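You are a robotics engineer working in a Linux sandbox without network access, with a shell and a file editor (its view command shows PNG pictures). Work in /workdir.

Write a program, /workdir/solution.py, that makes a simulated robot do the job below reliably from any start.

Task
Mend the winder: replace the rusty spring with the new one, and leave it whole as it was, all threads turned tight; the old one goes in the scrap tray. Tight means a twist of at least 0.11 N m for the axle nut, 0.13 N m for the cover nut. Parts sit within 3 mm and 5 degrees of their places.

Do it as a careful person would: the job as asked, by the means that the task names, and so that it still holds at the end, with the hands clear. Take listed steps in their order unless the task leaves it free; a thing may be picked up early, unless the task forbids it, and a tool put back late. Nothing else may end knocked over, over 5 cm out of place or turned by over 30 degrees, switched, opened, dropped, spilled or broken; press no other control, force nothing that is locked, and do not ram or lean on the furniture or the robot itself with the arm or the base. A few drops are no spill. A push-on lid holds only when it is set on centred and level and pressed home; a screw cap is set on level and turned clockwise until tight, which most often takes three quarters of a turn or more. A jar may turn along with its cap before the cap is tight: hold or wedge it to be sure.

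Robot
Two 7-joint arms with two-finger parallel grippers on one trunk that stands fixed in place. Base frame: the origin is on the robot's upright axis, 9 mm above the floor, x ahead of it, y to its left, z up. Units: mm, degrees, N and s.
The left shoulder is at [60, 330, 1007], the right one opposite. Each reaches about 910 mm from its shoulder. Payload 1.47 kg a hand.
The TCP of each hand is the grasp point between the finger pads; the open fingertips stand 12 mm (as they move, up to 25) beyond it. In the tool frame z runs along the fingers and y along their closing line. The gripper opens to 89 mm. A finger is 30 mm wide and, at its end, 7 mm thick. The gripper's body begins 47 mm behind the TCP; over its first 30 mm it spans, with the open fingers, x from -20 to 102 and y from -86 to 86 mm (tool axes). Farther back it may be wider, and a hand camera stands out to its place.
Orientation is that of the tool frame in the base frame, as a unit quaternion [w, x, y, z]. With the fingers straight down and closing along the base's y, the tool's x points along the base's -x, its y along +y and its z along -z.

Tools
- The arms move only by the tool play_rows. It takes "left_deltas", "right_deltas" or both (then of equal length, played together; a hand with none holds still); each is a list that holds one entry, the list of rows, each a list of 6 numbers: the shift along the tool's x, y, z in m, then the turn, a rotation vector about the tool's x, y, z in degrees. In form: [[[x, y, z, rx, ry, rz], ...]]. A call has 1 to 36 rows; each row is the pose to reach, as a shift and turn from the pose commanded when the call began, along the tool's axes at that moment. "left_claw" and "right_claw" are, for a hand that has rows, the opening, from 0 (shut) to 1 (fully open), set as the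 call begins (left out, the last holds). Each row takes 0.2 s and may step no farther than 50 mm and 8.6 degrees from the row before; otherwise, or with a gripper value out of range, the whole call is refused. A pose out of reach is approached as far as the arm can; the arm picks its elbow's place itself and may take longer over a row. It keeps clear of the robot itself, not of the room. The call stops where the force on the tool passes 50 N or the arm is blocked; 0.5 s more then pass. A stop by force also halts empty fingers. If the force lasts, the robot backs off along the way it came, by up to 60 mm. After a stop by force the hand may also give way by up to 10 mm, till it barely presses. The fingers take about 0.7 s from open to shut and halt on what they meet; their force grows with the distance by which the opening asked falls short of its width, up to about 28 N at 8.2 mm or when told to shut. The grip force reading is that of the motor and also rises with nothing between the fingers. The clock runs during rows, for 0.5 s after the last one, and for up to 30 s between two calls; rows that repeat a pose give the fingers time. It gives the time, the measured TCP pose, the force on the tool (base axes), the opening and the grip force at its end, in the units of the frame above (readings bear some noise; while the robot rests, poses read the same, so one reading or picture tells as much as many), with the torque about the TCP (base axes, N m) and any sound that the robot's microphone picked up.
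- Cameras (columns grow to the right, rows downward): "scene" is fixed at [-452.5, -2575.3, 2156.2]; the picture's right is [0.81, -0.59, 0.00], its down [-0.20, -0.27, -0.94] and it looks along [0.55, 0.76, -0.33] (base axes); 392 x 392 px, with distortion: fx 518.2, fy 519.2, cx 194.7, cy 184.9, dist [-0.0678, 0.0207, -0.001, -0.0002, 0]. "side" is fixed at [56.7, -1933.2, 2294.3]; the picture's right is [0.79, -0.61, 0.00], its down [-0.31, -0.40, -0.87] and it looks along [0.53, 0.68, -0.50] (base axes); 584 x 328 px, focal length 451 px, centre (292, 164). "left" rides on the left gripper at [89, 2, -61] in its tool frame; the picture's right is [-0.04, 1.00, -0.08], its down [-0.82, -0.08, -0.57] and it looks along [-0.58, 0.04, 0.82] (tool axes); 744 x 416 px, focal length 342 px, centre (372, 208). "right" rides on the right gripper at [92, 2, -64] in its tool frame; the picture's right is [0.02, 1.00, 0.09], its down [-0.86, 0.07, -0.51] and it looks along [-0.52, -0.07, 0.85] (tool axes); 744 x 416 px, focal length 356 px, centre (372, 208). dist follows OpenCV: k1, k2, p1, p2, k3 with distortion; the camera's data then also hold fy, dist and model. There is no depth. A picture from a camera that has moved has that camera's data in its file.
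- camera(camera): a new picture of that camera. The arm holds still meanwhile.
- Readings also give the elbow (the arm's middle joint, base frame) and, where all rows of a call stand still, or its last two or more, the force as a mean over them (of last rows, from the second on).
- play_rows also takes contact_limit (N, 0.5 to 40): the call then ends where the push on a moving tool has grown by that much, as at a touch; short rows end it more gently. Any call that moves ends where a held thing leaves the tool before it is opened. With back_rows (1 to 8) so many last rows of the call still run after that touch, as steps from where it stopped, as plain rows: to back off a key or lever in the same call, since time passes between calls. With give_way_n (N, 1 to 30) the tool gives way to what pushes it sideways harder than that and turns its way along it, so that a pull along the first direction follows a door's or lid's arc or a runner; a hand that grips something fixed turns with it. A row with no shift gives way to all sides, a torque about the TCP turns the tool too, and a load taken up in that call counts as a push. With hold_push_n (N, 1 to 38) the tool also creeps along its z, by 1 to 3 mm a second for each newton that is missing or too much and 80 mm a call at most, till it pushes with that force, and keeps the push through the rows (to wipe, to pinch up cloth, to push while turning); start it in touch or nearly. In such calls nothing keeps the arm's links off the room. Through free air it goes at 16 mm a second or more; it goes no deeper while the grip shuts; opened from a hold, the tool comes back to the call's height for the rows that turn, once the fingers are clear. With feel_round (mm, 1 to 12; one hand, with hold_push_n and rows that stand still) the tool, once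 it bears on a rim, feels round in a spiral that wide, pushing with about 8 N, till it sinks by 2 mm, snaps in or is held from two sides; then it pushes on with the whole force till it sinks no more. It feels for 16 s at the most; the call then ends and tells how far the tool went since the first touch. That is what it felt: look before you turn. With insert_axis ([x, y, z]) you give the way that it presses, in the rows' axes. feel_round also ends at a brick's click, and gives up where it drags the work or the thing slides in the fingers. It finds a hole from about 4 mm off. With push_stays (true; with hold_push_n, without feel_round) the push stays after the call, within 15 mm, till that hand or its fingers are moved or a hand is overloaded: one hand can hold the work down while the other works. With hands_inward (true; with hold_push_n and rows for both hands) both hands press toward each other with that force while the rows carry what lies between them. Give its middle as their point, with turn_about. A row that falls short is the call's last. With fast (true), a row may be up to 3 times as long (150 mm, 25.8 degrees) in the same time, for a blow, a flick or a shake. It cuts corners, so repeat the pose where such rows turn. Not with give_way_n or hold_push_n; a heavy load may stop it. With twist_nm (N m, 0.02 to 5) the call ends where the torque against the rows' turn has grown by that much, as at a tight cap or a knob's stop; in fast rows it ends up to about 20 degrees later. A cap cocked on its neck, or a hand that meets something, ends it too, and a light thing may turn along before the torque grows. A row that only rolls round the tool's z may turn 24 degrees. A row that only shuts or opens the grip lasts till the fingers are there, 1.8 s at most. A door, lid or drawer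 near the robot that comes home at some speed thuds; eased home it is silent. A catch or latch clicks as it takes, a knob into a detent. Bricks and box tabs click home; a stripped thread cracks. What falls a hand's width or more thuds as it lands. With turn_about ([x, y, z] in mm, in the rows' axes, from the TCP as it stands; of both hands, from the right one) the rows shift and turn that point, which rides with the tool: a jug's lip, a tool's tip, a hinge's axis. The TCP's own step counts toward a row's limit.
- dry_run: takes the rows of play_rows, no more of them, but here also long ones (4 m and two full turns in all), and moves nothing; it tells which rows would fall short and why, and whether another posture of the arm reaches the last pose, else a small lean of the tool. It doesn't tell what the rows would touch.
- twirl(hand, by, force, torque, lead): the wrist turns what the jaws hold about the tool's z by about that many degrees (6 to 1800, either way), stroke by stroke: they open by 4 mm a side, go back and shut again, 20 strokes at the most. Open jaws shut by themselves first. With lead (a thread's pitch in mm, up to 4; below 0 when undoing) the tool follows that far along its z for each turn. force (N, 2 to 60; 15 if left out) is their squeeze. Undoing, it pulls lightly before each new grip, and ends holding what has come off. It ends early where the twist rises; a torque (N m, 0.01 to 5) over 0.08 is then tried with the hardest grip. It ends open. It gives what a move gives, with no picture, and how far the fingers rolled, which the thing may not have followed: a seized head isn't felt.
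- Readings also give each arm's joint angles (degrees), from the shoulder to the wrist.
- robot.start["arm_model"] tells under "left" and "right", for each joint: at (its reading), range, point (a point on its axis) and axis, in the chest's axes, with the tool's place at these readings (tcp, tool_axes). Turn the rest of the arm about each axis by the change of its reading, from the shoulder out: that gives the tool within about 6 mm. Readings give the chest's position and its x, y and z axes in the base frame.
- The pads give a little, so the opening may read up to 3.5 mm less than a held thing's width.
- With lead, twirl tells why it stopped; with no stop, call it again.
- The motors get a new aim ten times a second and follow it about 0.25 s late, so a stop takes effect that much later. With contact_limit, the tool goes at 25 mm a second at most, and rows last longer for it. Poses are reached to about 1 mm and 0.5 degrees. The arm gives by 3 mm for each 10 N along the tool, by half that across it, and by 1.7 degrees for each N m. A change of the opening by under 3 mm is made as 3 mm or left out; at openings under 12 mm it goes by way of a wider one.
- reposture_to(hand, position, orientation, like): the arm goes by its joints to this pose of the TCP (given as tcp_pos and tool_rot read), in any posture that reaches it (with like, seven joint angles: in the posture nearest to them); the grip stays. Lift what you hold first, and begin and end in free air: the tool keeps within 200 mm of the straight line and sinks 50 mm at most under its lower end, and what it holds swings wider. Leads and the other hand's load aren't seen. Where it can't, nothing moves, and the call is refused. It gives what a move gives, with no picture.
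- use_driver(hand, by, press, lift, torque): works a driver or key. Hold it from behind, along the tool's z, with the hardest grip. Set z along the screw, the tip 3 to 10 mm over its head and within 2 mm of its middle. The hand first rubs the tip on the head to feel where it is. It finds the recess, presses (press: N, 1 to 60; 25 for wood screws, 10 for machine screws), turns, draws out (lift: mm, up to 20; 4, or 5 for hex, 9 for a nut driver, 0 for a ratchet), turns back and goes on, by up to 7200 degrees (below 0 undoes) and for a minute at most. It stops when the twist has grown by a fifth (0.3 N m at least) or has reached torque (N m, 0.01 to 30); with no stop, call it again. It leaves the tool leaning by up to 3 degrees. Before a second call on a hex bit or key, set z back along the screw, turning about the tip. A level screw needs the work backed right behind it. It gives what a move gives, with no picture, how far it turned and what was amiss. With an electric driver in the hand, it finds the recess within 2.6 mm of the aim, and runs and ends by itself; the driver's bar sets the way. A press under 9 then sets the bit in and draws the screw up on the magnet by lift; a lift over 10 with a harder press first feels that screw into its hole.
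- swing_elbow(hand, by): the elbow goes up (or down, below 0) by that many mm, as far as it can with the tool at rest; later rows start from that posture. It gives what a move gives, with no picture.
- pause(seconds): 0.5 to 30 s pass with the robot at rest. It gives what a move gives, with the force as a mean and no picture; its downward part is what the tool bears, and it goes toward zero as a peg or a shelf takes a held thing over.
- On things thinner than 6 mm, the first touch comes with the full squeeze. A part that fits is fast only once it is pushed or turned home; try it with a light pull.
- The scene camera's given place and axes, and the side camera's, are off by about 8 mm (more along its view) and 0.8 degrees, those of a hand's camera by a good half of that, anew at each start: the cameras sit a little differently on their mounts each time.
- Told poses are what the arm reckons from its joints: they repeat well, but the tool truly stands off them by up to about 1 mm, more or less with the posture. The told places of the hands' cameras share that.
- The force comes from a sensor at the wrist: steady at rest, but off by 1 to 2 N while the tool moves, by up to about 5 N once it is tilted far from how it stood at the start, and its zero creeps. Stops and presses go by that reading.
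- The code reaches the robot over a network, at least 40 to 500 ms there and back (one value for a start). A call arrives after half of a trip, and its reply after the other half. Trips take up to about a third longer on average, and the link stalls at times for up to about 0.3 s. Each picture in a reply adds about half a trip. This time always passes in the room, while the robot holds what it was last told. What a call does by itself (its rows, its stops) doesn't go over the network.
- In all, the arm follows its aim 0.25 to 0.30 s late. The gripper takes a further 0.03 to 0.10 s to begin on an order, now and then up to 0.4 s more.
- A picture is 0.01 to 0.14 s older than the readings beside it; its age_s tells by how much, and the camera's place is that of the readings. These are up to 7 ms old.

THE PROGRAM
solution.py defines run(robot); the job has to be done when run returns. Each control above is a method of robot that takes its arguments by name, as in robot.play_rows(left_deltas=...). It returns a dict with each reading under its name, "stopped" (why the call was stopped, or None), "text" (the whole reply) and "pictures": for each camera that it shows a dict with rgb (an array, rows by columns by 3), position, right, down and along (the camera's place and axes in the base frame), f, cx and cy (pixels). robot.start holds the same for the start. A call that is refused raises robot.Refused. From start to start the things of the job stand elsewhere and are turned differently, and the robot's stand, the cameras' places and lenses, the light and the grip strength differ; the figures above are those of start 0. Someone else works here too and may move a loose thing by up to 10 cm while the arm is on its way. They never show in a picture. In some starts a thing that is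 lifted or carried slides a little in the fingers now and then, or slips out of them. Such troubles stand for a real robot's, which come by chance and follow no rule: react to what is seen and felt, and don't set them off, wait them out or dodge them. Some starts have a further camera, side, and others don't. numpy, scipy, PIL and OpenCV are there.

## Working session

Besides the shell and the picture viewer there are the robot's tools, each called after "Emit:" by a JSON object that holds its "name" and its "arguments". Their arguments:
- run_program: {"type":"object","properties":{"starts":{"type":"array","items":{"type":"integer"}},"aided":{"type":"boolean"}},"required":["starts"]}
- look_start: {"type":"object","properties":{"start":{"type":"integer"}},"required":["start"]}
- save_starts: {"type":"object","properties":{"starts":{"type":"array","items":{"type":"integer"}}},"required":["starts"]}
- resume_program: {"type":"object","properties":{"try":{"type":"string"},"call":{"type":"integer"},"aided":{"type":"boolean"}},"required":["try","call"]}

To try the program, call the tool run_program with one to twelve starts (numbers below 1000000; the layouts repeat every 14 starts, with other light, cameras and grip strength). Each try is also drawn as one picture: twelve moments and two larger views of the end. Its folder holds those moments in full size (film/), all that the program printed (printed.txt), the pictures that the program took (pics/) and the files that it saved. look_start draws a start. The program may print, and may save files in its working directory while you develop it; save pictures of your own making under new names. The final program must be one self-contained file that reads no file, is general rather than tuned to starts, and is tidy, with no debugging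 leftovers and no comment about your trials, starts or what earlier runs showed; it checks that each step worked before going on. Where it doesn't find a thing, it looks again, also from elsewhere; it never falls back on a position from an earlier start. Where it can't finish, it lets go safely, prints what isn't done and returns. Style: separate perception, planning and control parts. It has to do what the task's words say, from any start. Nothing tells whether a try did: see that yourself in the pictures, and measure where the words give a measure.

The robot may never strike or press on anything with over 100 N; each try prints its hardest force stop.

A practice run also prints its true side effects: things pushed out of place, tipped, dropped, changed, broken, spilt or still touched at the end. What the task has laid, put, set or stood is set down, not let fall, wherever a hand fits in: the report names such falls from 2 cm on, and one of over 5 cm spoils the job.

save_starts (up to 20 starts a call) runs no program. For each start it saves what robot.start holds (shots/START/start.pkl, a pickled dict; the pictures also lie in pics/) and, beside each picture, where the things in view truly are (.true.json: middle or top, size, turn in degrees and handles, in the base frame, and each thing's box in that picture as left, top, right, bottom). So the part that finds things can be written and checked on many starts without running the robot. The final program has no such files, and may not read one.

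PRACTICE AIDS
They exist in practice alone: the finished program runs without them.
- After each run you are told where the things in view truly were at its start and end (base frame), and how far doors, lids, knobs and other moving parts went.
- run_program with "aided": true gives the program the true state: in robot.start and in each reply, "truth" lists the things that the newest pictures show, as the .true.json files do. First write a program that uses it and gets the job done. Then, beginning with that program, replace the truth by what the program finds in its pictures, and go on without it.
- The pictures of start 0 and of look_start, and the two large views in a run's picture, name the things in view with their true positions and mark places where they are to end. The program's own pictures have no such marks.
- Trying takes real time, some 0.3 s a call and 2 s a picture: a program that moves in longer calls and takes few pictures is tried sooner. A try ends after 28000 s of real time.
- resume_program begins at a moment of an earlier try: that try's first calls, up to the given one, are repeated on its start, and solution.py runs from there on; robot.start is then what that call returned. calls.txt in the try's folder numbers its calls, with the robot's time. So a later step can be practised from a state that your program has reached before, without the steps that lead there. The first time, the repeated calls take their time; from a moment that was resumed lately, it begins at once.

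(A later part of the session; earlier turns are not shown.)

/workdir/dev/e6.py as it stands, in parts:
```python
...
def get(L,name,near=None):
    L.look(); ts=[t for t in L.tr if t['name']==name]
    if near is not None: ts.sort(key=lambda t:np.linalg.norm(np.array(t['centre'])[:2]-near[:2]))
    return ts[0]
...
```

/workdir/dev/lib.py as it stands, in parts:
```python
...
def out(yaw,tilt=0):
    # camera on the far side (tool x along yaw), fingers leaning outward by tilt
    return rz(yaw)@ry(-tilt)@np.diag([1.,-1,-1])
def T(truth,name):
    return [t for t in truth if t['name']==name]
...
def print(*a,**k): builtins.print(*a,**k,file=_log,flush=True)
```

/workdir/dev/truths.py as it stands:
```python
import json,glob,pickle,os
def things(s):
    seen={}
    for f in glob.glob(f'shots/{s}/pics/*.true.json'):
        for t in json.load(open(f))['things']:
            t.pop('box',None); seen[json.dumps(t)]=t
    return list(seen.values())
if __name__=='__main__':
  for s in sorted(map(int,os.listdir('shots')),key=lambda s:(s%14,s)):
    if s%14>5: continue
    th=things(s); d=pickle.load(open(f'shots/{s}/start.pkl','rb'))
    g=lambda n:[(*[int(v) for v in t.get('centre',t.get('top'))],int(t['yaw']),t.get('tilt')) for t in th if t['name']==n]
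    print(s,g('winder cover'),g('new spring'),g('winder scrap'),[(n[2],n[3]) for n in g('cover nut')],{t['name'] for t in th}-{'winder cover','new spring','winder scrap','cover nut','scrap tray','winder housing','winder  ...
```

```bash
mkdir -p /workdir/src; cd /workdir; cat > /tmp/a.py <<'E'
import sys; sys.path.insert(0,'dev')
from truths import things
import numpy as np,cv2,pickle,math
ims=[]
for s in range(14):
    th=things(s)
    im=np.full((260,420,3),255,np.uint8)
    f=lambda x,y:(int(210-(y-100)*0.55),int(250-(x-470)*0.55))
    for t in th:
        c=t.get('centre'); 
        if c is None: continue
        a=math.radians(t['yaw']); R=np.array([[math.cos(a),-math.sin(a)],[math.sin(a),math.cos(a)]])
        if 'spring' in t['name'] or 'nut' in t['name']: cv2.circle(im,f(*c[:2]),int(t['size'][0]*.275),(255,0,0),1)
        else:
            P=[f(*(c[:2]+R@np.array([i*t['size'][0]/2,j*t['size'][1]/2]))) for i,j in((1,1),(1,-1),(-1,-1),(-1,1))]
            cv2.polylines(im,[np.array(P)],True,(0,0,200) if 'tray' in t['name'] else (0,0,0),1)
    for y in (330,-330): cv2.circle(im,f(60,y),int(712*.55),(0,160,0),1)
    cv2.putText(im,str(s),(3,14),0,.5,(0,0,0)); ims.append(im)
ims+=[ims[0]*0]*2
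cv2.imwrite('view/a.png',np.vstack([np.hstack(ims[i:i+4]) for i in range(0,16,4)]))
st=pickle.load(open('shots/0/start.pkl','rb')); m=st['arm_model']['left']
P=np.array(m['point']);A=np.array(m['axis']);tcp=np.array(m['tcp']);z=np.array(m['tool_axes'])[2]
d=tcp-P[5]; print('hand len',d@z,'offset',np.linalg.norm(d-(d@z)*z-(d@A[5])*A[5]),'shoulder',P[1]+st['chest position'])
for s in (1,5,17,44): 
    st=pickle.load(open(f'shots/{s}/start.pkl','rb')); print(st['chest position'],st['arm_model']['left']['point'][1],st['arm_model']['right']['point'][1],st['left_tcp_pos'],st['right_tcp_pos'])
E
python /tmp/a.py
```

```text
hand len 246.81706 offset 75.97085285992426 shoulder [  60.   329.8 1007. ]
[0.2, 0.1, 1007.1] [60.0, 330.0, 0.0] [60.0, -330.0, 0.0] [421.4, 192.0, 1039.6] [439.4, -145.0, 992.1]
[0.1, -0.1, 1007.0] [60.0, 330.0, 0.0] [60.0, -330.0, 0.0] [428.2, 268.2, 1004.8] [449.4, -111.2, 1000.0]
[-0.2, -0.1, 1007.1] [60.0, 330.0, 0.0] [60.0, -330.0, 0.0] [401.5, 230.0, 1080.9] [440.8, -141.6, 1048.2]
[-0.1, -0.2, 1007.0] [60.0, 330.0, 0.0] [60.0, -330.0, 0.0] [406.2, 221.9, 1038.4] [441.9, -137.0, 1035.1]
```

View /workdir/view/a.png

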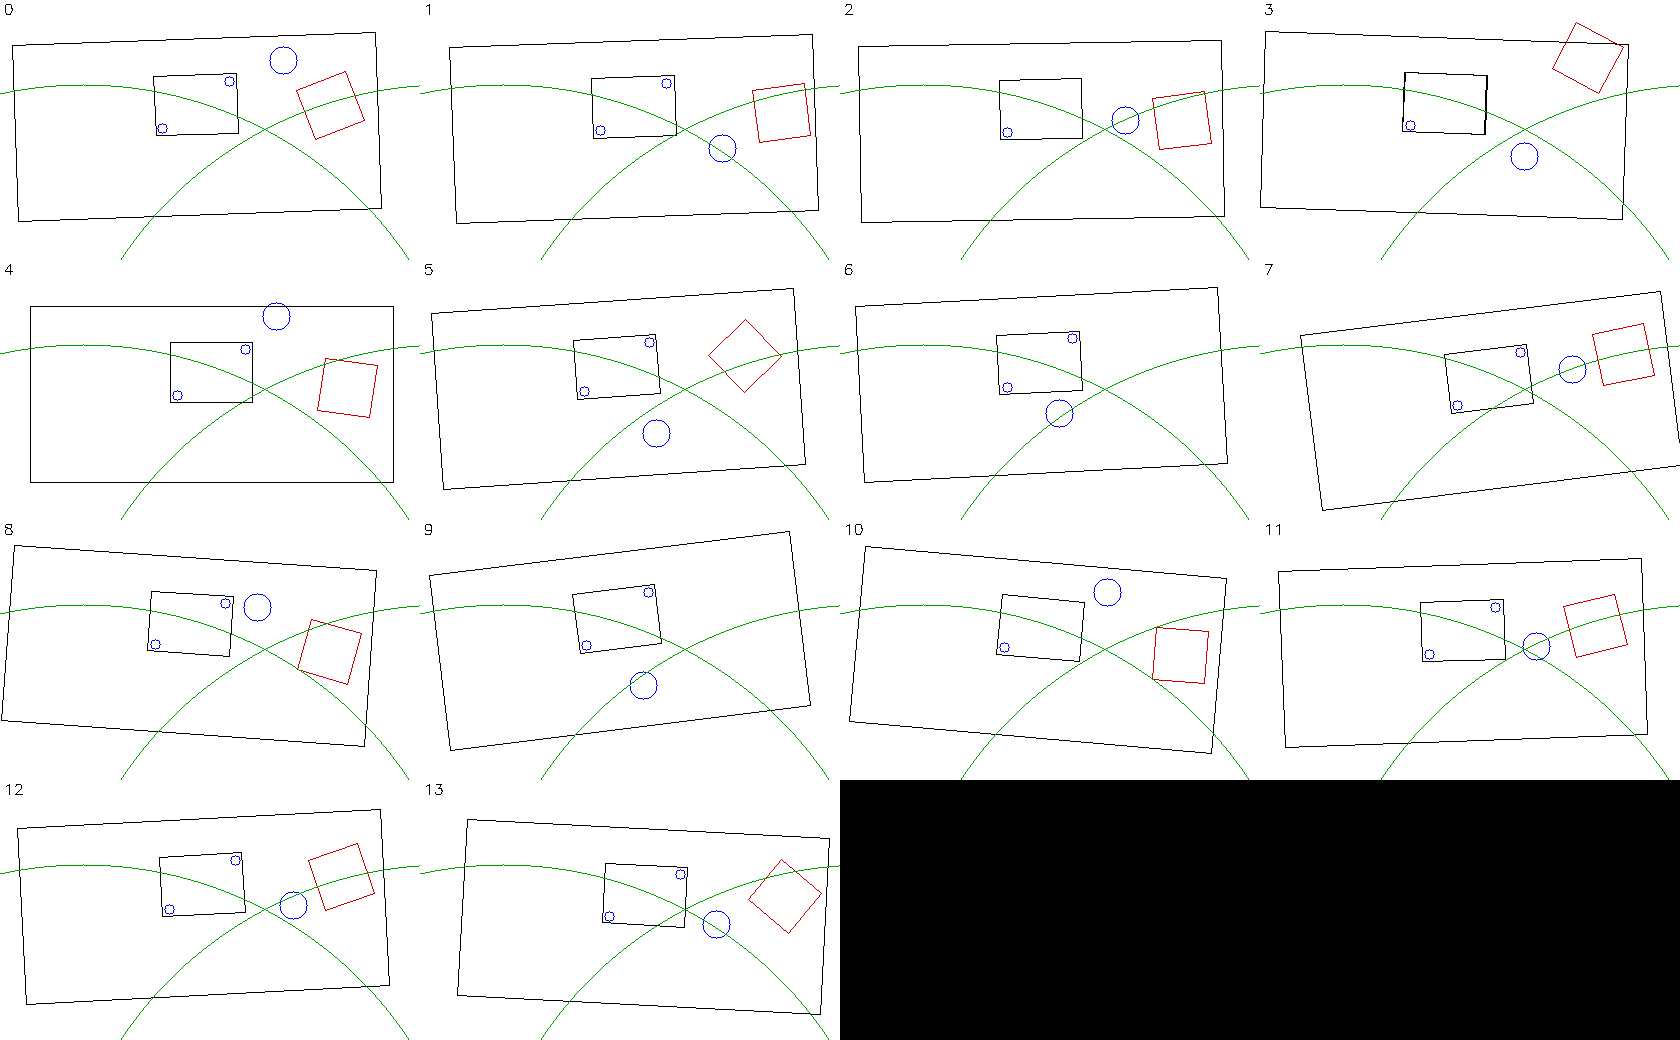

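```bash
cd /workdir; cat > src/a_base.py <<'E'
"""Mend the winder: swap its rusty spring for the new one and scrap the old one.

The arm nearer to the winder takes it apart and builds it up again; the other arm
fetches and delivers what lies beyond the first one's reach. Units: mm, degrees, N, N m.
"""
import copy
import itertools
import math
from dataclasses import dataclass

import cv2
import numpy as np
from scipy.spatial.transform import Rotation

# ======================================================================================
# Geometry
# ======================================================================================

UP = np.array([0.0, 0.0, 1.0])


def rotation(vector):
    """The matrix of a rotation vector in degrees."""
    return cv2.Rodrigues(np.radians(np.asarray(vector, float)))[0]


def rotation_vector(matrix):
    return Rotation.from_matrix(matrix).as_rotvec(degrees=True)


def heading(vector):
    return math.degrees(math.atan2(vector[1], vector[0]))


def wrapped(angle, period=360.0):
    return (angle + period / 2) % period - period / 2


def apart(a, b):
    """The level distance between points."""
    return np.linalg.norm(np.asarray(a)[..., :2] - np.asarray(b)[..., :2], axis=-1)


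class Pose:
    """A frame, given by its origin p and its axes R."""

    def __init__(self, p=(0, 0, 0), R=None):
        self.p = np.array(p, float)
        self.R = np.eye(3) if R is None else R

    @staticmethod
    def level(p, yaw):
        return Pose(p, rotation(UP * yaw))

    def __matmul__(self, other):
        """Takes a pose or points out of this frame."""
        if isinstance(other, Pose):
            return Pose(self @ other.p, self.R @ other.R)
        return np.asarray(other, float) @ self.R.T + self.p

    def inverse(self):
        return Pose(-self.p @ self.R, self.R.T)

    def shifted(self, by):
        return Pose(self.p + by, self.R)

    def raised(self, by):
        return self.shifted(UP * by)

    def at_height(self, z):
        return self.raised(z - self.p[2])

    def nudged(self, by):
        """Shifted by by[:3] and turned about its origin by by[3:]."""
        return Pose(self.p + by[:3], rotation(by[3:]) @ self.R)

    def swung(self, angle, about):
        """Turned about the vertical through a point."""
        turn = rotation(UP * angle)
        return Pose(about + turn @ (self.p - about), turn @ self.R)

    @property
    def yaw(self):
        return heading(self.R[:, 0])

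    @property
    def lean(self):
        """The angle between the frame's z and the vertical."""
        return math.degrees(math.acos(min(1.0, abs(self.R[2, 2]))))


E
cat > src/b_shapes.py <<'E'
# ======================================================================================
# Shapes of the things
# ======================================================================================
# An outline lists points on a thing's edges, one to a row: place (3), tangent (3),
# outward direction (3), shade (1 where the thing is lighter than what lies beyond the
# edge, -1 darker, 0 either) and foot (1 where the edge shows only from its own side).


def outline_rows(points, tangents, outward, shade, foot):
    ones = np.ones((len(points), 1))
    return np.hstack([points, tangents * ones, outward * ones, shade * ones, foot * ones])


def line(a, b, outward, shade=0, spacing=4.0):
    a, b = np.array(a, float), np.array(b, float)
    length = np.linalg.norm(b - a)
    points = np.linspace(a, b, max(4, round(length / spacing)))
    return outline_rows(points, (b - a) / length, np.array(outward, float), shade, 0)


def ring(radius, z, shade=0, foot=0, centre=(0, 0)):
    angles = np.linspace(0, 2 * math.pi, round(14 + 2 * radius), endpoint=False)
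    outward = np.stack([np.cos(angles), np.sin(angles), 0 * angles], axis=1)
    return outline_rows(outward * radius + [*centre, z], np.cross(UP, outward), outward, shade, foot)


def rectangle(a, b, z, shade=0, corner=3.0):
    return np.vstack([edge for s in (1, -1) for edge in (
        line((s * a, corner - b, z), (s * a, b - corner, z), (s, 0, 0), shade),
        line((corner - a, s * b, z), (a - corner, s * b, z), (0, s, 0), shade))])


def fingertip(gap):
    """How far the fingertips stand beyond the TCP at this opening."""
    return math.sqrt(55.0 ** 2 - (gap / 2 - 8.9) ** 2) - 29.55


def finger_outline(gap):
    """The edges of the fingers as the hand's camera sees them, in the tool frame."""
    tip, edges = fingertip(gap), []
    for s in (1, -1):
        pad, back = s * gap / 2, s * (gap / 2 + 6.72)
        edges += [
            line((-14.3, pad, tip - 34), (-14.3, pad, tip - 4), (-1, 0, 0), -1, 2),
            line((-12, pad, tip - 0.5), (12, pad, tip - 0.5), (0, 0, 1), -1, 2),
            line((16.2, pad + 2 * s, tip - 1.75), (16.2, back - 1.2 * s, tip - 1.75), (0, 0, 1), -1, 0.6),
            line((16.2, back, tip - 16), (16.2, back, tip - 4.5), (0, s, 0), -1, 1.5)]
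    return np.vstack(edges)


E
cat > src/c_view.py <<'E'
# ======================================================================================
# Perception
# ======================================================================================


def camera_pose(picture):
    axes = np.array([picture["right"], picture["down"], picture["along"]], float).T
    return Pose(picture["position"], Rotation.from_matrix(axes).as_matrix())


class View:
    """A picture of a hand's camera, with the tool's pose and opening at that moment."""

    def __init__(self, picture, tool, gap, mount):
        self.image = cv2.GaussianBlur(np.sqrt(picture["rgb"].astype(np.float32) * 255), (0, 0), 0.6)
        self.focal = float(picture["f"])
        self.centre = np.array([picture["cx"], picture["cy"]]) - 0.5
        self.told, self.tool, self.gap = camera_pose(picture), tool, gap
        self.camera = self.told @ Pose().nudged(mount)
        self.clear = np.zeros(self.image.shape[:2], np.uint8)
        self.clear[3:-3, 3:-3] = 1

    def remounted(self, mount):
        """This view, had the camera sat off its told place by so much."""
        other = copy.copy(self)
        other.camera = self.told @ Pose().nudged(mount)
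        return other

    def without(self, *solids):
        """This view with convex solids, each given by its corners, masked out."""
        other = copy.copy(self)
        other.clear = self.clear.copy()
        for corners in solids:
            pixels = np.clip(self.project(corners), -5000, 5000).astype(np.int32)
            cv2.fillConvexPoly(other.clear, cv2.convexHull(pixels), 0)
        return other

    def without_fingers(self, margin=0.8):
        tip, pad = fingertip(self.gap), self.gap / 2 - margin
        boxes = [(16.2 + margin, pad + 8 + 2 * margin, tip - 45, tip + margin), (19, pad + 32, tip - 75, tip - 36)]
        return self.without(*[
            self.tool @ list(itertools.product((-x, x), (s * pad, s * y), (z0, z1)))
            for x, y, z0, z1 in boxes for s in (1, -1)])

    def project(self, points):
        local = (points - self.camera.p) @ self.camera.R
        return local[..., :2] / np.maximum(local[..., 2:], 1.0) * self.focal + self.centre

    def on_level(self, pixel, z):
        """Where the ray of a pixel meets the height z."""
        ray = self.camera.R @ [*((pixel - self.centre) / self.focal), 1.0]
        return self.camera.p + ray * (z - self.camera.p[2]) / ray[2]

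    def shows(self, pixels):
        height, width = self.clear.shape
        index = np.clip(np.round(pixels), 0, [width - 1, height - 1]).astype(int)
        return self.clear[index[..., 1], index[..., 0]] > 0

    def colours(self, pixels):
        """The picture at a grid of pixels."""
        return cv2.remap(self.image, pixels.astype(np.float32), None, cv2.INTER_LINEAR,
                         borderMode=cv2.BORDER_REPLICATE)


class EdgeMatch:
    """The edges of a picture that lie within reach (pixels) of a placed outline."""

    def __init__(self, view, outline, pose, reach):
        points, outward = pose @ outline[:, :3], outline[:, 6:9] @ pose.R.T
        sight = view.camera.p - points
        facing = (outline[:, 10] == 0) | ((sight * outward).sum(1) > 0.2 * np.linalg.norm(sight, axis=1))
        pixels = view.project(points)
        along = view.project(points + 0.2 * outline[:, 3:6] @ pose.R.T) - pixels
        along /= np.linalg.norm(along, axis=1, keepdims=True) + 1e-9
        across = along[:, ::-1] * [1, -1]
        across *= np.sign(((view.project(points + 0.2 * outward) - pixels) * across).sum(1))[:, None]

        steps = np.arange(-reach - 1, reach + 1.25, 0.5)
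        scan = pixels[:, None] + steps[None, :, None] * across[:, None]
        profile = sum(view.colours(scan + k * along[:, None]) for k in (-1, 0, 1)) / 3
        drop = profile[:, :-2] - profile[:, 2:]
        strength = np.linalg.norm(drop, axis=2)
        before, middle, after = strength[:, :-2], strength[:, 1:-1], strength[:, 2:]
        steps = steps[2:-2]
        peaks = (middle >= before) & (middle > after) & (middle > 4) & (drop[:, 1:-1, 2] * outline[:, 9:10] >= 0)
        merit = peaks * np.tanh(middle / 25) * np.exp(-0.7 * (steps / reach) ** 2)
        best = np.arange(len(points)), merit.argmax(1)
        bend = np.minimum(before[best] - 2 * middle[best] + after[best], -1e-6)
        offsets = steps[best[1]] + 0.25 * np.clip((before[best] - after[best]) / bend, -1, 1)

        self.expected = facing
        self.visible = facing & view.shows(pixels)
        self.found = self.visible & peaks[best]
        self.edges, self.across = pixels + offsets[:, None] * across, across

    def misfit(self, view, outline, pose):
        """The distances in pixels from the placed outline to the edges found."""
        return ((view.project(pose @ outline[:, :3]) - self.edges) * self.across).sum(1)[self.found]


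def fit_edges(scene, spread, reaches):
    """Finds the x for which the (view, outline, pose) of scene(x) lie on edges.

    spread is how far from zero each figure of x is likely to be. Returns x, the share
    of the visible outline that lies on edges, and the share of it that is visible.
    """
    spread = np.asarray(spread, float)
    free = np.flatnonzero(spread)
    x = np.zeros(len(spread))

    def misfit(at):
        return np.concatenate([match.misfit(*sight) for match, sight in zip(matches, scene(at))])

    for reach in reaches:
        matches = [EdgeMatch(*sight, reach) for sight in scene(x)]
        errors, noise = misfit(x), max(0.4, reach / 5)
        slopes = np.stack([(misfit(x + 0.01 * unit) - errors) / 0.01 for unit in np.eye(len(x))[free]], axis=1)
        step = np.zeros(len(free))
        for widen in (3, 2, 1, 1):
            weights = 1 / ((widen * noise) ** 2 + (errors + slopes @ step) ** 2)
            step = -np.linalg.solve(slopes.T * weights @ slopes + np.diag(spread[free] ** -2),
                                    slopes.T @ (weights * errors) + x[free] / spread[free] ** 2)
        x[free] += step
    visible = sum(match.visible.sum() for match in matches)
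    expected = sum(match.expected.sum() for match in matches)
    return x, (abs(misfit(x)) < 0.9).sum() / max(visible, 1), visible / expected


@dataclass
class Sighting:
    pose: Pose
    support: float  # share of the visible outline that lies on edges
    visible: float  # share of the outline that is visible


def fit_pose(views, outline, guess, spread, reaches=(6, 4, 2.5, 2)):
    """The pose near a guess at which an outline matches the views."""
    x, support, visible = fit_edges(lambda by: [(view, outline, guess.nudged(by)) for view in views],
                                    spread, reaches)
    return Sighting(guess.nudged(x), support, visible)


E
cat > dev/off.py <<'E'
import sys,glob,pickle,os
os.chdir('/workdir')
for f in sorted(glob.glob('src/*.py')): exec(compile(open(f).read(),f,'exec'))
def quat_R(q): return Rotation.from_quat([q[1],q[2],q[3],q[0]]).as_matrix()
def start_view(s,h,mount=np.zeros(6)):
    st=pickle.load(open(f'shots/{s}/start.pkl','rb'))
    return View(st['pictures'][h],Pose(st[h+'_tcp_pos'],quat_R(st[h+'_tool_rot'])),st[h+'_finger_gap'],mount)
def old_view(f,gap=88.8,mount=np.zeros(6)):
    d=pickle.load(open(f,'rb')); s=int(f.split('start')[1].split('/')[0]); v0=start_view(s,'left')
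    tool=camera_pose(d['pic'])@(v0.told.inverse()@v0.tool)
    v=View(d['pic'],tool,gap,mount); v.truth=d['truth']; v.rgb=d['pic']['rgb']; return v
def tr(v,name): return [t for t in v.truth if t['name']==name]
def tpose(t): return Pose.level([*t['centre'][:2],t['foot_top_z'][0]],t['yaw'])
def draw(v,items,scale=3,pad=25,gamma=True):
    P=np.vstack([v.project(p@o[:,:3]) for o,p in items]); H,W=v.image.shape[:2]
    x0,y0=np.clip(P.min(0)-pad,0,[W-10,H-10]).astype(int); x1,y1=np.clip(P.max(0)+pad,[x0+10,y0+10],[W,H]).astype(int)
    im=np.clip(v.image[y0:y1,x0:x1,::-1],0,255).astype(np.uint8)
    if scale<0: scale=-scale/max(im.shape[:2])
    im=cv2.resize(np.ascontiguousarray(im),None,fx=scale,fy=scale,interpolation=cv2.INTER_CUBIC)
    for o,p in items:
        m=EdgeMatch(v,o,p,2); ok=np.zeros(len(o),bool); ok[m.found]=abs(m.misfit(v,o,p))<.9
        for q,a,b in zip(v.project(p@o[:,:3]),m.visible,ok):
            if a: cv2.circle(im,tuple(((q-[x0,y0]+.5)*scale).astype(int)),1,(0,200,0) if b else (0,0,255),-1)
    return np.ascontiguousarray(im[::-1,::-1])
def montage(ims,cols,out='view/a.png'):
    H=max(i.shape[0] for i in ims);W=max(i.shape[1] for i in ims)
    ims=[cv2.copyMakeBorder(i,0,H-i.shape[0],0,W-i.shape[1],cv2.BORDER_CONSTANT) for i in ims]
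    while len(ims)%cols: ims.append(np.zeros_like(ims[0]))
    cv2.imwrite(out,np.vstack([np.hstack(ims[i:i+cols]) for i in range(0,len(ims),cols)]))
np.set_printoptions(precision=2,suppress=True,linewidth=200)
E
cat > /tmp/t1.py <<'E'
exec(open('/workdir/dev/off.py').read())
SP=[3,3,5,.3,.3,.3]
for s,run in ((3,'008'),(13,'008'),(0,'008'),(9,'008'),(1,'007')):
    v=old_view(f'runs/{run}_start{s}/s0.pkl')
    for vv in (start_view(s,'left'),v):
        m,sup,vis=fit_edges(lambda x:[(vv.remounted(x),finger_outline(vv.gap),vv.tool)],SP,(30,20,12,8,5,3,2))
        print(s,m,round(sup,2),round(vis,2))
    v=v.remounted(m).without_fingers(); T=tpose(tr(v,'winder cover')[0])
    f=fit_pose([v],rectangle(75,54,23,1),T,[3,3,3,0,0,2]); print('  cover',f.pose.p-T.p,round(f.pose.yaw-T.yaw,2),round(f.support,2))
    if s in (3,13):
      for n,g in (('c0',55),('c1',42)):
        v=old_view(f'runs/{run}_start{s}/{n}.pkl',g,m).without_fingers(); T=tpose(tr(v,'winder cover')[0])
        f=fit_pose([v],rectangle(75,54,23,1),T,[3,3,3,0,0,2]); print('  cover',n,f.pose.p-T.p,round(f.pose.yaw-T.yaw,2),round(f.support,2))
        f=fit_pose([v],rectangle(75,54,23,1),T,[3,3,3,2,2,2]); print('  cover',n,f.pose.p-T.p,rotation_vector(f.pose.R@T.R.T),round(f.support,2))
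E
python /tmp/t1.py
```

```text
3 [ 1.71 -7.67 -4.39  0.35  0.14 -0.19] 1.0 0.9
3 [ 1.74 -7.66 -4.55  0.35  0.15 -0.16] 1.0 0.9
  cover [-0.4  -0.61 -1.13] -0.22 0.94
  cover c0 [-0.76  0.27 -1.37] 0.0 1.0
  cover c0 [-0.89  0.23 -1.38] [ 0.15  0.26 -0.06] 1.0
  cover c1 [ 0.63 -0.41 -1.34] -0.36 0.86
  cover c1 [ 0.27 -0.3  -1.36] [-0.08  0.45 -0.34] 1.0
13 [-1.04  1.08 -2.96  0.14  0.04 -0.1 ] 1.0 0.78
13 [-0.96  1.16 -3.19  0.21 -0.02 -0.08] 1.0 0.78
  cover [-0.44 -0.67 -0.24] 0.09 0.93
  cover c0 [-1.91 -1.07  1.35] -0.5 0.53
  cover c0 [-1.5  -1.83  3.9 ] [-3.53  0.51  0.35] 1.0
  cover c1 [-0.75 -2.15  2.17] -1.23 0.56
  cover c1 [-0.57 -1.8   3.24] [-3.01  0.5  -0.19] 0.98
0 [ 3.13 -3.5   4.44  0.18  0.28  0.1 ] 0.97 0.85
0 [ 3.19 -3.54  4.45  0.15  0.22  0.1 ] 1.0 0.85
  cover [ 1.77  0.55 -0.68] -0.4 0.94
9 [ 1.61 -2.34  6.37  0.31  0.15 -0.16] 0.99 0.82
9 [ 1.92 -2.45  6.39  0.23  0.03 -0.12] 1.0 0.82
  cover [ 2.1  -0.85  0.6 ] -0.17 0.94
1 [ 3.76  0.63  1.94 -0.1   0.47  0.33] 1.0 0.87
1 [ 3.94  0.7   1.75 -0.04  0.38  0.35] 1.0 0.87
  cover [ 1.39 -0.17 -1.23] 0.04 0.91
```

```bash
cd /workdir; cat > /tmp/t2.py <<'E'
exec(open('/workdir/dev/off.py').read())
m=np.array([1.72,-7.67,-4.45,0.35,0.15,-0.17])
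V=lambda n,g=88.8,r='010': old_view(f'runs/{r}_start3/{n}.pkl',g,m).without_fingers()
def geo(tag,views,T,fn,k0,sp,psp=[2,2,2,0,0,0],reaches=(5,3,2,2)):
    k0=np.array(k0,float)
    x,s,vis=fit_edges(lambda x:[(v,fn(*(k0+x[6:])),T.nudged(x[:6])) for v in views],[*psp,*sp],reaches)
    print(tag,x[:6],k0+x[6:],round(s,2)); return [(fn(*(k0+x[6:])),T.nudged(x[:6]))]
def R(r,z,n,sh=0,ft=0,c=(0,0)):
    o=ring(n,z,sh,ft); o[:,:2]=o[:,:2]*r/n+c; return o
def Q(a,b,z,sh):
    o=rectangle(75,54,z,sh,5); o[:,0]*=a/75; o[:,1]*=b/54; return o
ims=[]
vs=[V('o0'),V('o1',60),V('o3',50)]; T=tpose(tr(vs[1],'winder housing')[0])
it=geo('housing',vs,T,lambda a,b,c,d:np.vstack([Q(a,b,16,1),Q(c,d,16,-1)]),[75,54,72,51],[1,1,1,1],[2,2,2,0,0,1]); H=it[0][1]; ims.append(draw(vs[2],it,-560))
it=geo('tops',vs[:2],H,lambda a,b,c,d,e,f,z,z2:np.vstack([R(2.5,z,3,0,0,(a,b)),R(2.5,z,3,0,0,(c,d)),R(3,z2,3,0,0,(e,f))]),[62,41,-62,-41,-22,0,50,50],[1]*8,[0]*6,(3,2,2)); ims.append(draw(vs[1],it,-560))
it=geo('rusty',vs[:2],H@Pose([-22,0,4]),lambda r,h:np.vstack([R(r,h,26),R(r,0,26,0,1)]),[26,12],[1,1],[1,1,0,0,0,0]); 
v=V('o3',50); it=geo('rusty hand',[v],tpose(tr(v,'rusty spring')[0]),lambda r,h,q:np.vstack([R(r,h,26),R(r,0,26,0,1),R(q,h,8,-1)]),[26,12,4.5],[.1,1,1]); ims.append(draw(v,it,-560))
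vs=[V('o0'),V('o1',60),V('i1',88.8,'008'),V('i2',88.8,'008')]; it=geo('new',vs,tpose(tr(vs[1],'new spring')[0]),lambda r,h,q:np.vstack([R(r,h,26,1),R(r,0,26,0,1),R(q,h,8,-1)]),[26,12,4.5],[1,1,1]); ims.append(draw(vs[2],it,-560))
vs=[V('i0',88.8,'008'),V('i1',88.8,'008'),V('i2',88.8,'008')]; it=geo('axnut',vs,tpose(tr(vs[1],'axle nut')[0]),lambda r,h,q:np.vstack([R(r,h,12),R(r,0,12,0,1),R(q,h,6,-1)]),[12,11,3],[1,1,1]); ims.append(draw(vs[2],it,-560))
vs=[V('j1',88.8,'008'),V('j2',88.8,'008'),V('r0',44)]; it=geo('reel',vs,tpose(tr(vs[1],'strap reel')[0]),lambda r,h,q,hq,f,hf:np.vstack([R(r,h,44),R(q,hq,15),R(q,h,15,-1,1),R(f,hf,46,-1,1)]),[44,15,15,26,46,0],[1,1,1,.01,.01,1]); ims.append(draw(vs[2],it,-560))
vs=[V('c1',42,'008')]; v=V('c2',42,'008'); it=geo('cover',[v],tpose(tr(v,'winder cover')[0]),lambda a,b,r,c,d,q,h:np.vstack([Q(75,54,23,1),R(r,23,8,-1,0,(a,b)),R(q,h,21,0,0,(c,d)),R(q,23,21,0,1,(c,d))]),[62,41,3.7,-22,0,21,43],[1]*7,[2,2,2,1,1,1]); ims.append(draw(v,it,-560))
vs=[V('s0',88.8,'008')]; T=fit_pose(vs,rectangle(75,54,23,1),tpose(tr(vs[0],'winder cover')[0]),[3,3,3,0,0,2]).pose
for s in (1,-1):
    it=geo('nut',vs,T@Pose([62*s,41*s,23]),lambda r,h,q:np.vstack([R(r,h,10),R(r,0,10,-1,1),R(q,h,5,0)]),[10,12,3],[1,1,1],[1,1,0,0,0,0])
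ims.append(draw(vs[0],it,-400,10))
v=V('k2',34); it=geo('nut',[v],tpose(tr(v,'cover nut')[0]),lambda r,h,q:np.vstack([R(r,h,10),R(r,0,10,-1,1),R(q,h,5,-1)]),[10,12,3],[1,1,1],[2,2,.5,0,0,0]); ims.append(draw(v,it,-400,10))
montage(ims,3)
E
python /tmp/t2.py
```

```text
housing [-0.24 -0.04 -0.43  0.    0.   -0.21] [74.3  53.49 71.69 50.84] 0.84
tops [0. 0. 0. 0. 0. 0.] [ 62.44  39.95 -62.18 -41.45 -22.07   1.06  48.91  49.94] 0.49
rusty [-0.52 -0.21  0.    0.    0.    0.  ] [25.63 11.11] 0.92
rusty hand [-0.18  0.44 -0.28  0.    0.    0.  ] [26.   11.02  4.39] 0.96
new [ 0.59  0.64 -0.38  0.    0.    0.  ] [25.57 11.86  4.2 ] 0.86
axnut [ 0.09 -0.33  2.87  0.    0.    0.  ] [11.5   7.95  3.09] 0.93
reel [-0.6   0.53 -1.11  0.    0.    0.  ] [44.05 14.92 15.32 26.   46.    3.61] 0.68
cover [-0.77  0.72 -0.56  0.31  0.49 -0.33] [ 61.9   41.1    3.15 -21.91  -0.23  20.97  41.23] 0.98
nut [0.07 0.08 0.   0.   0.   0.  ] [ 9.88 11.98  2.84] 1.0
nut [-1.44  1.82  0.    0.    0.    0.  ] [9.63 9.46 2.6 ] 0.96
nut [-1.19  1.35  0.05  0.    0.    0.  ] [9.57 9.06 2.54] 1.0
```

View /workdir/view/a.png

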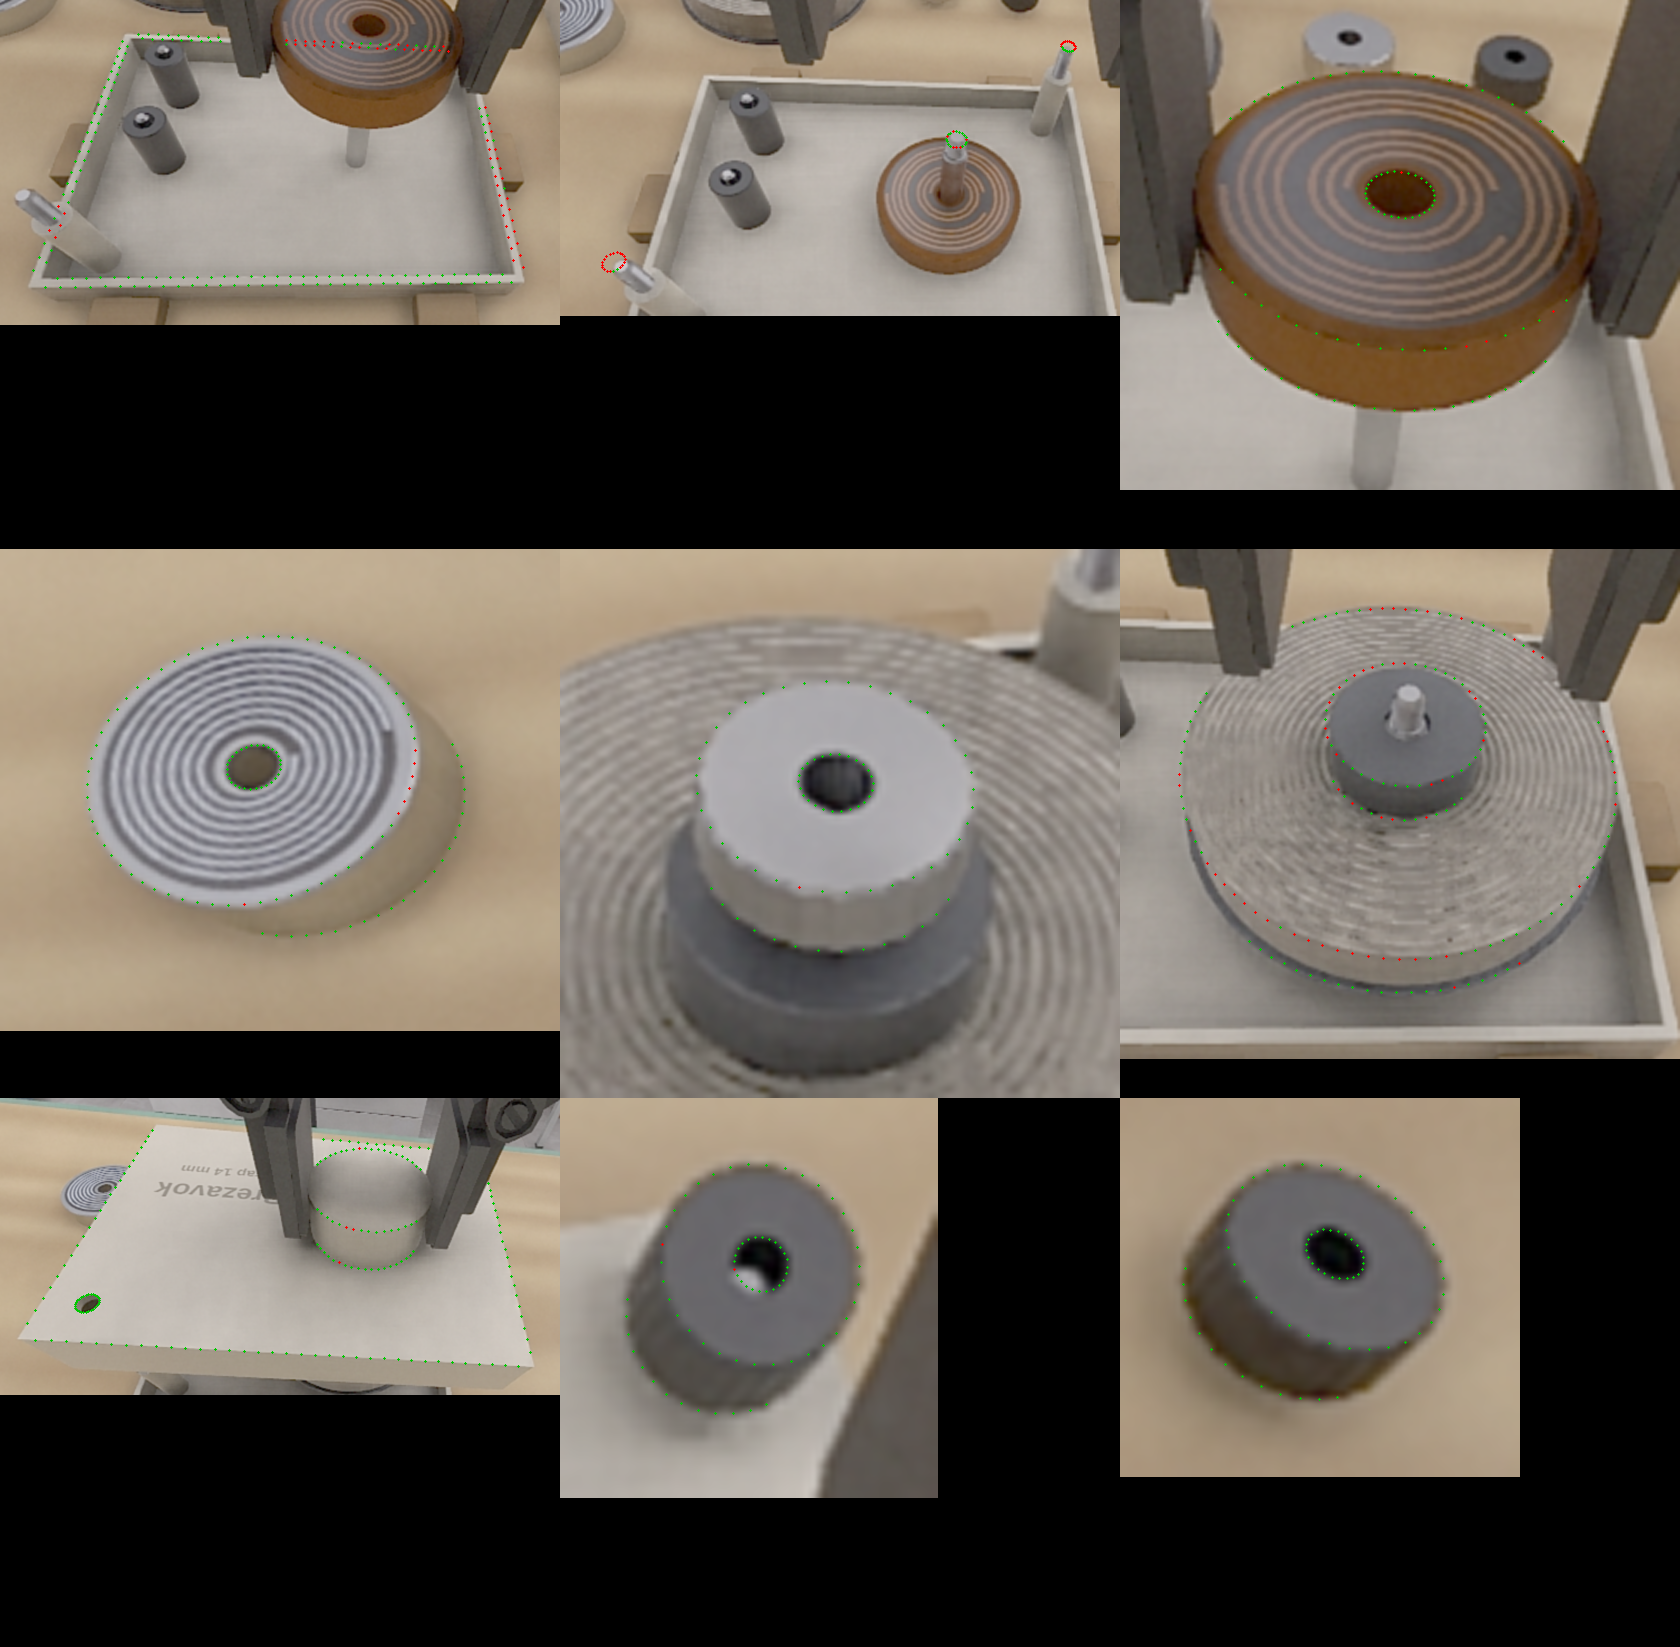

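```bash
cd /workdir; cat > /tmp/t3.py <<'E'
exec(open('/workdir/dev/off.py').read())
sys.path.insert(0,'dev'); from truths import things
import collections
def tint(c):
    l=2*np.log(np.maximum(c,20)); return np.stack([l[...,0]-l[...,1],l[...,2]-l[...,1],l[...,1]],-1)
def board(v):
    t=tint(v.image[::4,::4]).reshape(-1,3); w=t[(t[:,0]>0)&(t[:,0]<.6)&(t[:,1]<-.1)&(t[:,2]>2*np.log(100))]
    s=w[:,0]-w[:,1]; return np.median(w[s>np.percentile(s,90)-.2],0)
S=collections.defaultdict(list)
def add(name,v,P):
    px=v.project(np.array(P,float)); 
    if v.shows(px).all(): S[name].append(np.median(tint(v.colours(px[None])[0]),0)-board(v))
SP=[3,3,5,.3,.3,.3]; bad=[]
for s in sorted(map(int,os.listdir('shots'))):
    th=things(s)
    for h in ('left','right'):
        v=start_view(s,h); m,sup,vis=fit_edges(lambda x:[(v.remounted(x),finger_outline(v.gap),v.tool)],SP,(30,20,12,8,5,3,2))
        if sup<.9 or vis<.7: bad.append((s,h,round(sup,2),round(vis,2)))
        v=v.remounted(m).without_fingers(); S['board abs'].append(board(v))
        for t in th:
            if 'centre' not in t: continue
            T=tpose(t); n=t['name']
            if n=='new spring': add(n,v,T@np.vstack([ring(r,12)[:,:3] for r in (10,15,20)]))
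            if n=='cover nut': add(n,v,T@ring(6,12)[:,:3])
            if n=='scrap tray': add(n,v,T@ring(20,4)[:,:3])
            if n=='winder cover':
                add(n,v,T@ring(45,23)[:,:3]); add('table',v,T@ring(10,-31,centre=(-380,-100))[:,:3]); add('table',v,T@ring(10,-31,centre=(380,-100))[:,:3]); add('lip',v,T@line((-326,-150,-7),(-326,50,-7),(1,0,0))[:,:3])
                for u in (-300,-200,-100):
                    for w in range(-180,100,13):
                        if u<-150 or w<-90: add('board',v,T@ring(1,-16,centre=(u,w))[:,:3])
m=np.array([1.72,-7.67,-4.45,0.35,0.15,-0.17])
for f in glob.glob('runs/0*_start3/[ijkro]*.pkl'):
    v=old_view(f,60,m)
    for t in v.truth:
        if 'centre' not in t: continue
        T=tpose(t); n=t['name']
        if n=='rusty spring': add(n,v,T@np.vstack([ring(r,12)[:,:3] for r in (10,15,20)])); add('rusty rim',v,T@ring(24.6,12)[:,:3])
        if n=='axle nut': add(n,v,T@ring(7,11)[:,:3])
        if n=='strap reel': add(n,v,T@ring(35,15)[:,:3]); add('hub',v,T@ring(13,26)[:,:3])
for k,a in S.items(): a=np.array(a); print(k.ljust(13),len(a),*[np.percentile(a[:,i],[0,10,50,90,100]) for i in range(3)])
print(bad)
E
python /tmp/t3.py
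```

```text
board abs     68 [0.1  0.15 0.21 0.28 0.33] [-0.57 -0.48 -0.39 -0.28 -0.22] [10.26 10.43 10.55 10.68 10.82]
winder cover  26 [-0.22 -0.2  -0.18 -0.15 -0.13] [0.18 0.23 0.27 0.33 0.37] [0.22 0.25 0.3  0.41 0.42]
table         96 [-0.58 -0.52 -0.45 -0.4  -0.36] [0.03 0.15 0.24 0.33 0.4 ] [-0.28 -0.18 -0.03  0.1   0.18]
board         2805 [-0.1  -0.02 -0.    0.02  0.05] [-0.06 -0.03  0.    0.03  0.05] [-0.18 -0.08  0.01  0.09  0.15]
cover nut     91 [-0.46 -0.3  -0.18 -0.07 -0.03] [0.07 0.12 0.29 0.37 0.5 ] [-1.29 -1.2  -1.05 -0.36  0.22]
scrap tray    44 [0.53 0.74 0.85 0.95 1.03] [0.02 0.14 0.32 0.52 0.61] [-1.21 -1.16 -1.07 -0.96 -0.68]
new spring    45 [-0.31 -0.27 -0.24 -0.22 -0.19] [0.31 0.34 0.42 0.52 0.56] [-0.39 -0.29 -0.18 -0.11  0.04]
lip           17 [-0.51 -0.49 -0.    0.06  0.07] [-0.07 -0.05 -0.    0.24  0.31] [-0.34 -0.33 -0.3  -0.07 -0.02]
strap reel    19 [-0.14 -0.14 -0.14 -0.13 -0.13] [0.24 0.25 0.26 0.27 0.28] [-1.13 -0.62 -0.37 -0.26 -0.22]
hub           19 [-0.24 -0.23 -0.22 -0.13 -0.11] [0.18 0.23 0.42 0.43 0.44] [-2.03 -1.92 -1.04 -0.66 -0.59]
axle nut      20 [-0.22 -0.21 -0.21 -0.2  -0.06] [0.17 0.4  0.41 0.42 0.42] [-1.58 -0.17  0.01  0.38  0.43]
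rusty spring  6 [-0.13 -0.06  0.05  0.09  0.1 ] [0.16 0.16 0.19 0.24 0.25] [-0.88 -0.8  -0.65 -0.54 -0.47]
rusty rim     6 [-0.13  0.01  0.36  0.43  0.48] [-0.73 -0.55 -0.37  0.13  0.26] [-1.55 -1.5  -1.19 -0.85 -0.54]
[(7, 'left', np.float64(0.27), np.float64(0.9)), (9, 'right', np.float64(1.0), np.float64(0.7)), (11, 'left', np.float64(0.49), np.float64(0.65)), (15, 'right', np.float64(1.0), np.float64(0.68)), (43, 'left', np.float64(1.0), np.float64(0.7)), (56, 'right', np.float64(1.0), np.float64(0.67)), (70, 'left', np.float64(0.49), np.float64(1.0))]
```

```bash
cd /workdir; grep -E "^(pause|reel off|spring off|axle nut off)" runs/010_start3/log.txt | cut -c1-170; grep -E "^turn" runs/010_start3/log.txt | tail -5 | cut -c1-190; grep -E "pause" runs/008_start3/printed.txt | cut -c1-170; python - <<'E'
import pickle
st=pickle.load(open('/workdir/shots/0/start.pkl','rb')); print(st['arm_model']['left']['range'], [k for k in st])
E
```

```text
axle nut off (0, 0) true off [-0.6 -0.1] z 825.8 above low 4.3 F [0.  0.2 0.5] moved [ 0.4 -0.2]
axle nut off (0.8, 0) true off [1.3 0.1] z 826.3 above low 4.8 F [ 1.2 -0.2 -0.3] moved [-1.3  0.4]
axle nut off (-0.8, 0) true off [-1.2 -0.2] z 825.0 above low 3.5 F [-0.2  0.3  0.5] moved [0.7 0.1]
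axle nut off (0, 0.8) true off [0.4 1.6] z 824.8 above low 3.3 F [ 0.4 -1.3 -2.9] moved [ 0.  -0.8]
axle nut off (0, -0.8) true off [ 0.  -1.7] z 826.3 above low 4.8 F [0.3 0.  0.5] moved [ 0.7 -0.1]
axle nut off (1.6, 0) true off [ 1.6 -0.2] z 824.1 above low 2.6 F [ 0.9 -0.1  0.5] moved [-0.3 -0.1]
axle nut off (-1.6, 0) true off [-1.4 -0.7] z 825.9 above low 4.4 F [ 0.4 -0.1  0.4] moved [-0.3  0.5]
axle nut off (0, 1.6) true off [-0.6  1.1] z 823.9 above low 2.4 F [ 1.1 -0.6  0.5] moved [ 0.9 -0.3]
axle nut off (0, -1.6) true off [-0.7 -1.3] z 825.9 above low 4.4 F [0.4 0.  0.4] moved [ 0.8 -0.2]
pause  -> [736.4 167.8 852.1] gap 30.1 g 27.7 F [ 0.6 -0.1 -0.9] T [0.01 0.1  0.  ] t 328.3  
reel off (0, 0) true off [0.3 0.4] z 809.9 above low 1.8 F [-0.1 -0.1  2.8] moved [ 0.4 -0.4]
reel off (1.2, 0) true off [1.  0.1] z 809.7 above low 1.6 F [0.7 0.1 0.6] moved [0. 0.]
reel off (0, -1.2) true off [ 0.4 -1.1] z 809.9 above low 1.8 F [ 1.4  2.5 -1.3] moved [-0.1  0.9]
reel off (-2.2, 0) true off [-2.   0.6] z 831.5 above low 23.4 F [ 1.2 -0.1 -0.9] moved [ 1.3 -0.2]
reel off (0, 2.2) true off [0.5 2.5] z 822.8 above low 14.7 F [ 0.1 -2.6 -1.1] moved [-0.6 -0.9]
pause  -> [736.3 167.3 836.1] gap 52.1 g 27.8 F [ 0.4 -0.2 -1. ] T [0.02 0.07 0.  ] t 384.9  
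spring off (1.2, 0) true off [ 1.2 -0.3] z 782.8 above low 1.7 F [-1.3  0.6  2.3] moved [-0.8  0.3]
spring off (0, -1.2) true off [ 0.6 -1.6] z 818.7 above low 37.6 F [ 0.4  0.3 -1. ] moved [-0.2  0.7]
spring off (-2.2, 0) true off [-2.3  0.3] z 819.8 above low 38.7 F [ 1.6 -0.7  0.3] moved [ 0.4 -0.2]
spring off (0, 2.2) true off [-0.1  3.2] z 818.8 above low 37.7 F [ 0.  -2.1 -1.5] moved [ 0.1 -2.4]
turn -300 yaw -155.0 [736.8 167.6 820.6] -> [736.4 168.1 820.4] gap 23.6 g 27.8 F [-0.1  0.2  0.1] T [-0.05  0.08  0.03] t 509.7  
turn -300 yaw 92.4 [736.8 167.6 819.7] -> [736.7 169.2 820.1] gap 22.0 g 27.0 F [1.2 0.7 0.2] T [ 0.04  0.04 -0.01] t 515.4 STOP 5 : the torque grew by the amount a 
turn -5 yaw 87.7 [736.8 169.2 820.1] -> [736.8 168.7 820.1] gap 22.0 g 27.6 F [1.1 0.2 0.2] T [0.04 0.07 0.21] t 516.5  
turn -5 yaw 82.7 [737.  169.2 820.1] -> [737.1 168.7 820.1] gap 22.0 g 28.0 F [ 1.7 -0.1 -0.1] T [0.01 0.06 0.2 ] t 517.5  
turn -5 yaw 78.1 [737.1 169.2 820.1] -> [736.9 169.  820.1] gap 22.9 g 28.2 F [ 2.9  1.1 -0.2] T [-0.02  0.03  0.44] t 518.5  
pause  -> [736.3 172.2 864.9] gap 41.9 g 28.0 F [ 0.2 -0.2 -0.6] T [0.06 0.03 0.  ] t 179.1  
[[-175.0, 175.0], [-116.0, 118.0], [-175.0, 175.0], [-3.0, 181.0], [-175.0, 175.0], [-95.0, 178.0], [-175.0, 175.0]] ['stopped', 'text', 't', 'left_tcp_pos', 'left_tool_rot', 'left_wrist_force', 'left_torque', 'left_finger_gap', 'left_grip_force', 'left_joint angles', 'left_elbow', 'right_tcp_pos', 'right_tool_rot', 'right_wrist_force', 'right_torque', 'right_finger_gap', 'right_grip_force', 'right_joint angles', 'right_elbow', 'chest position', 'chest axes', 'pictures', 'arm_model']
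```

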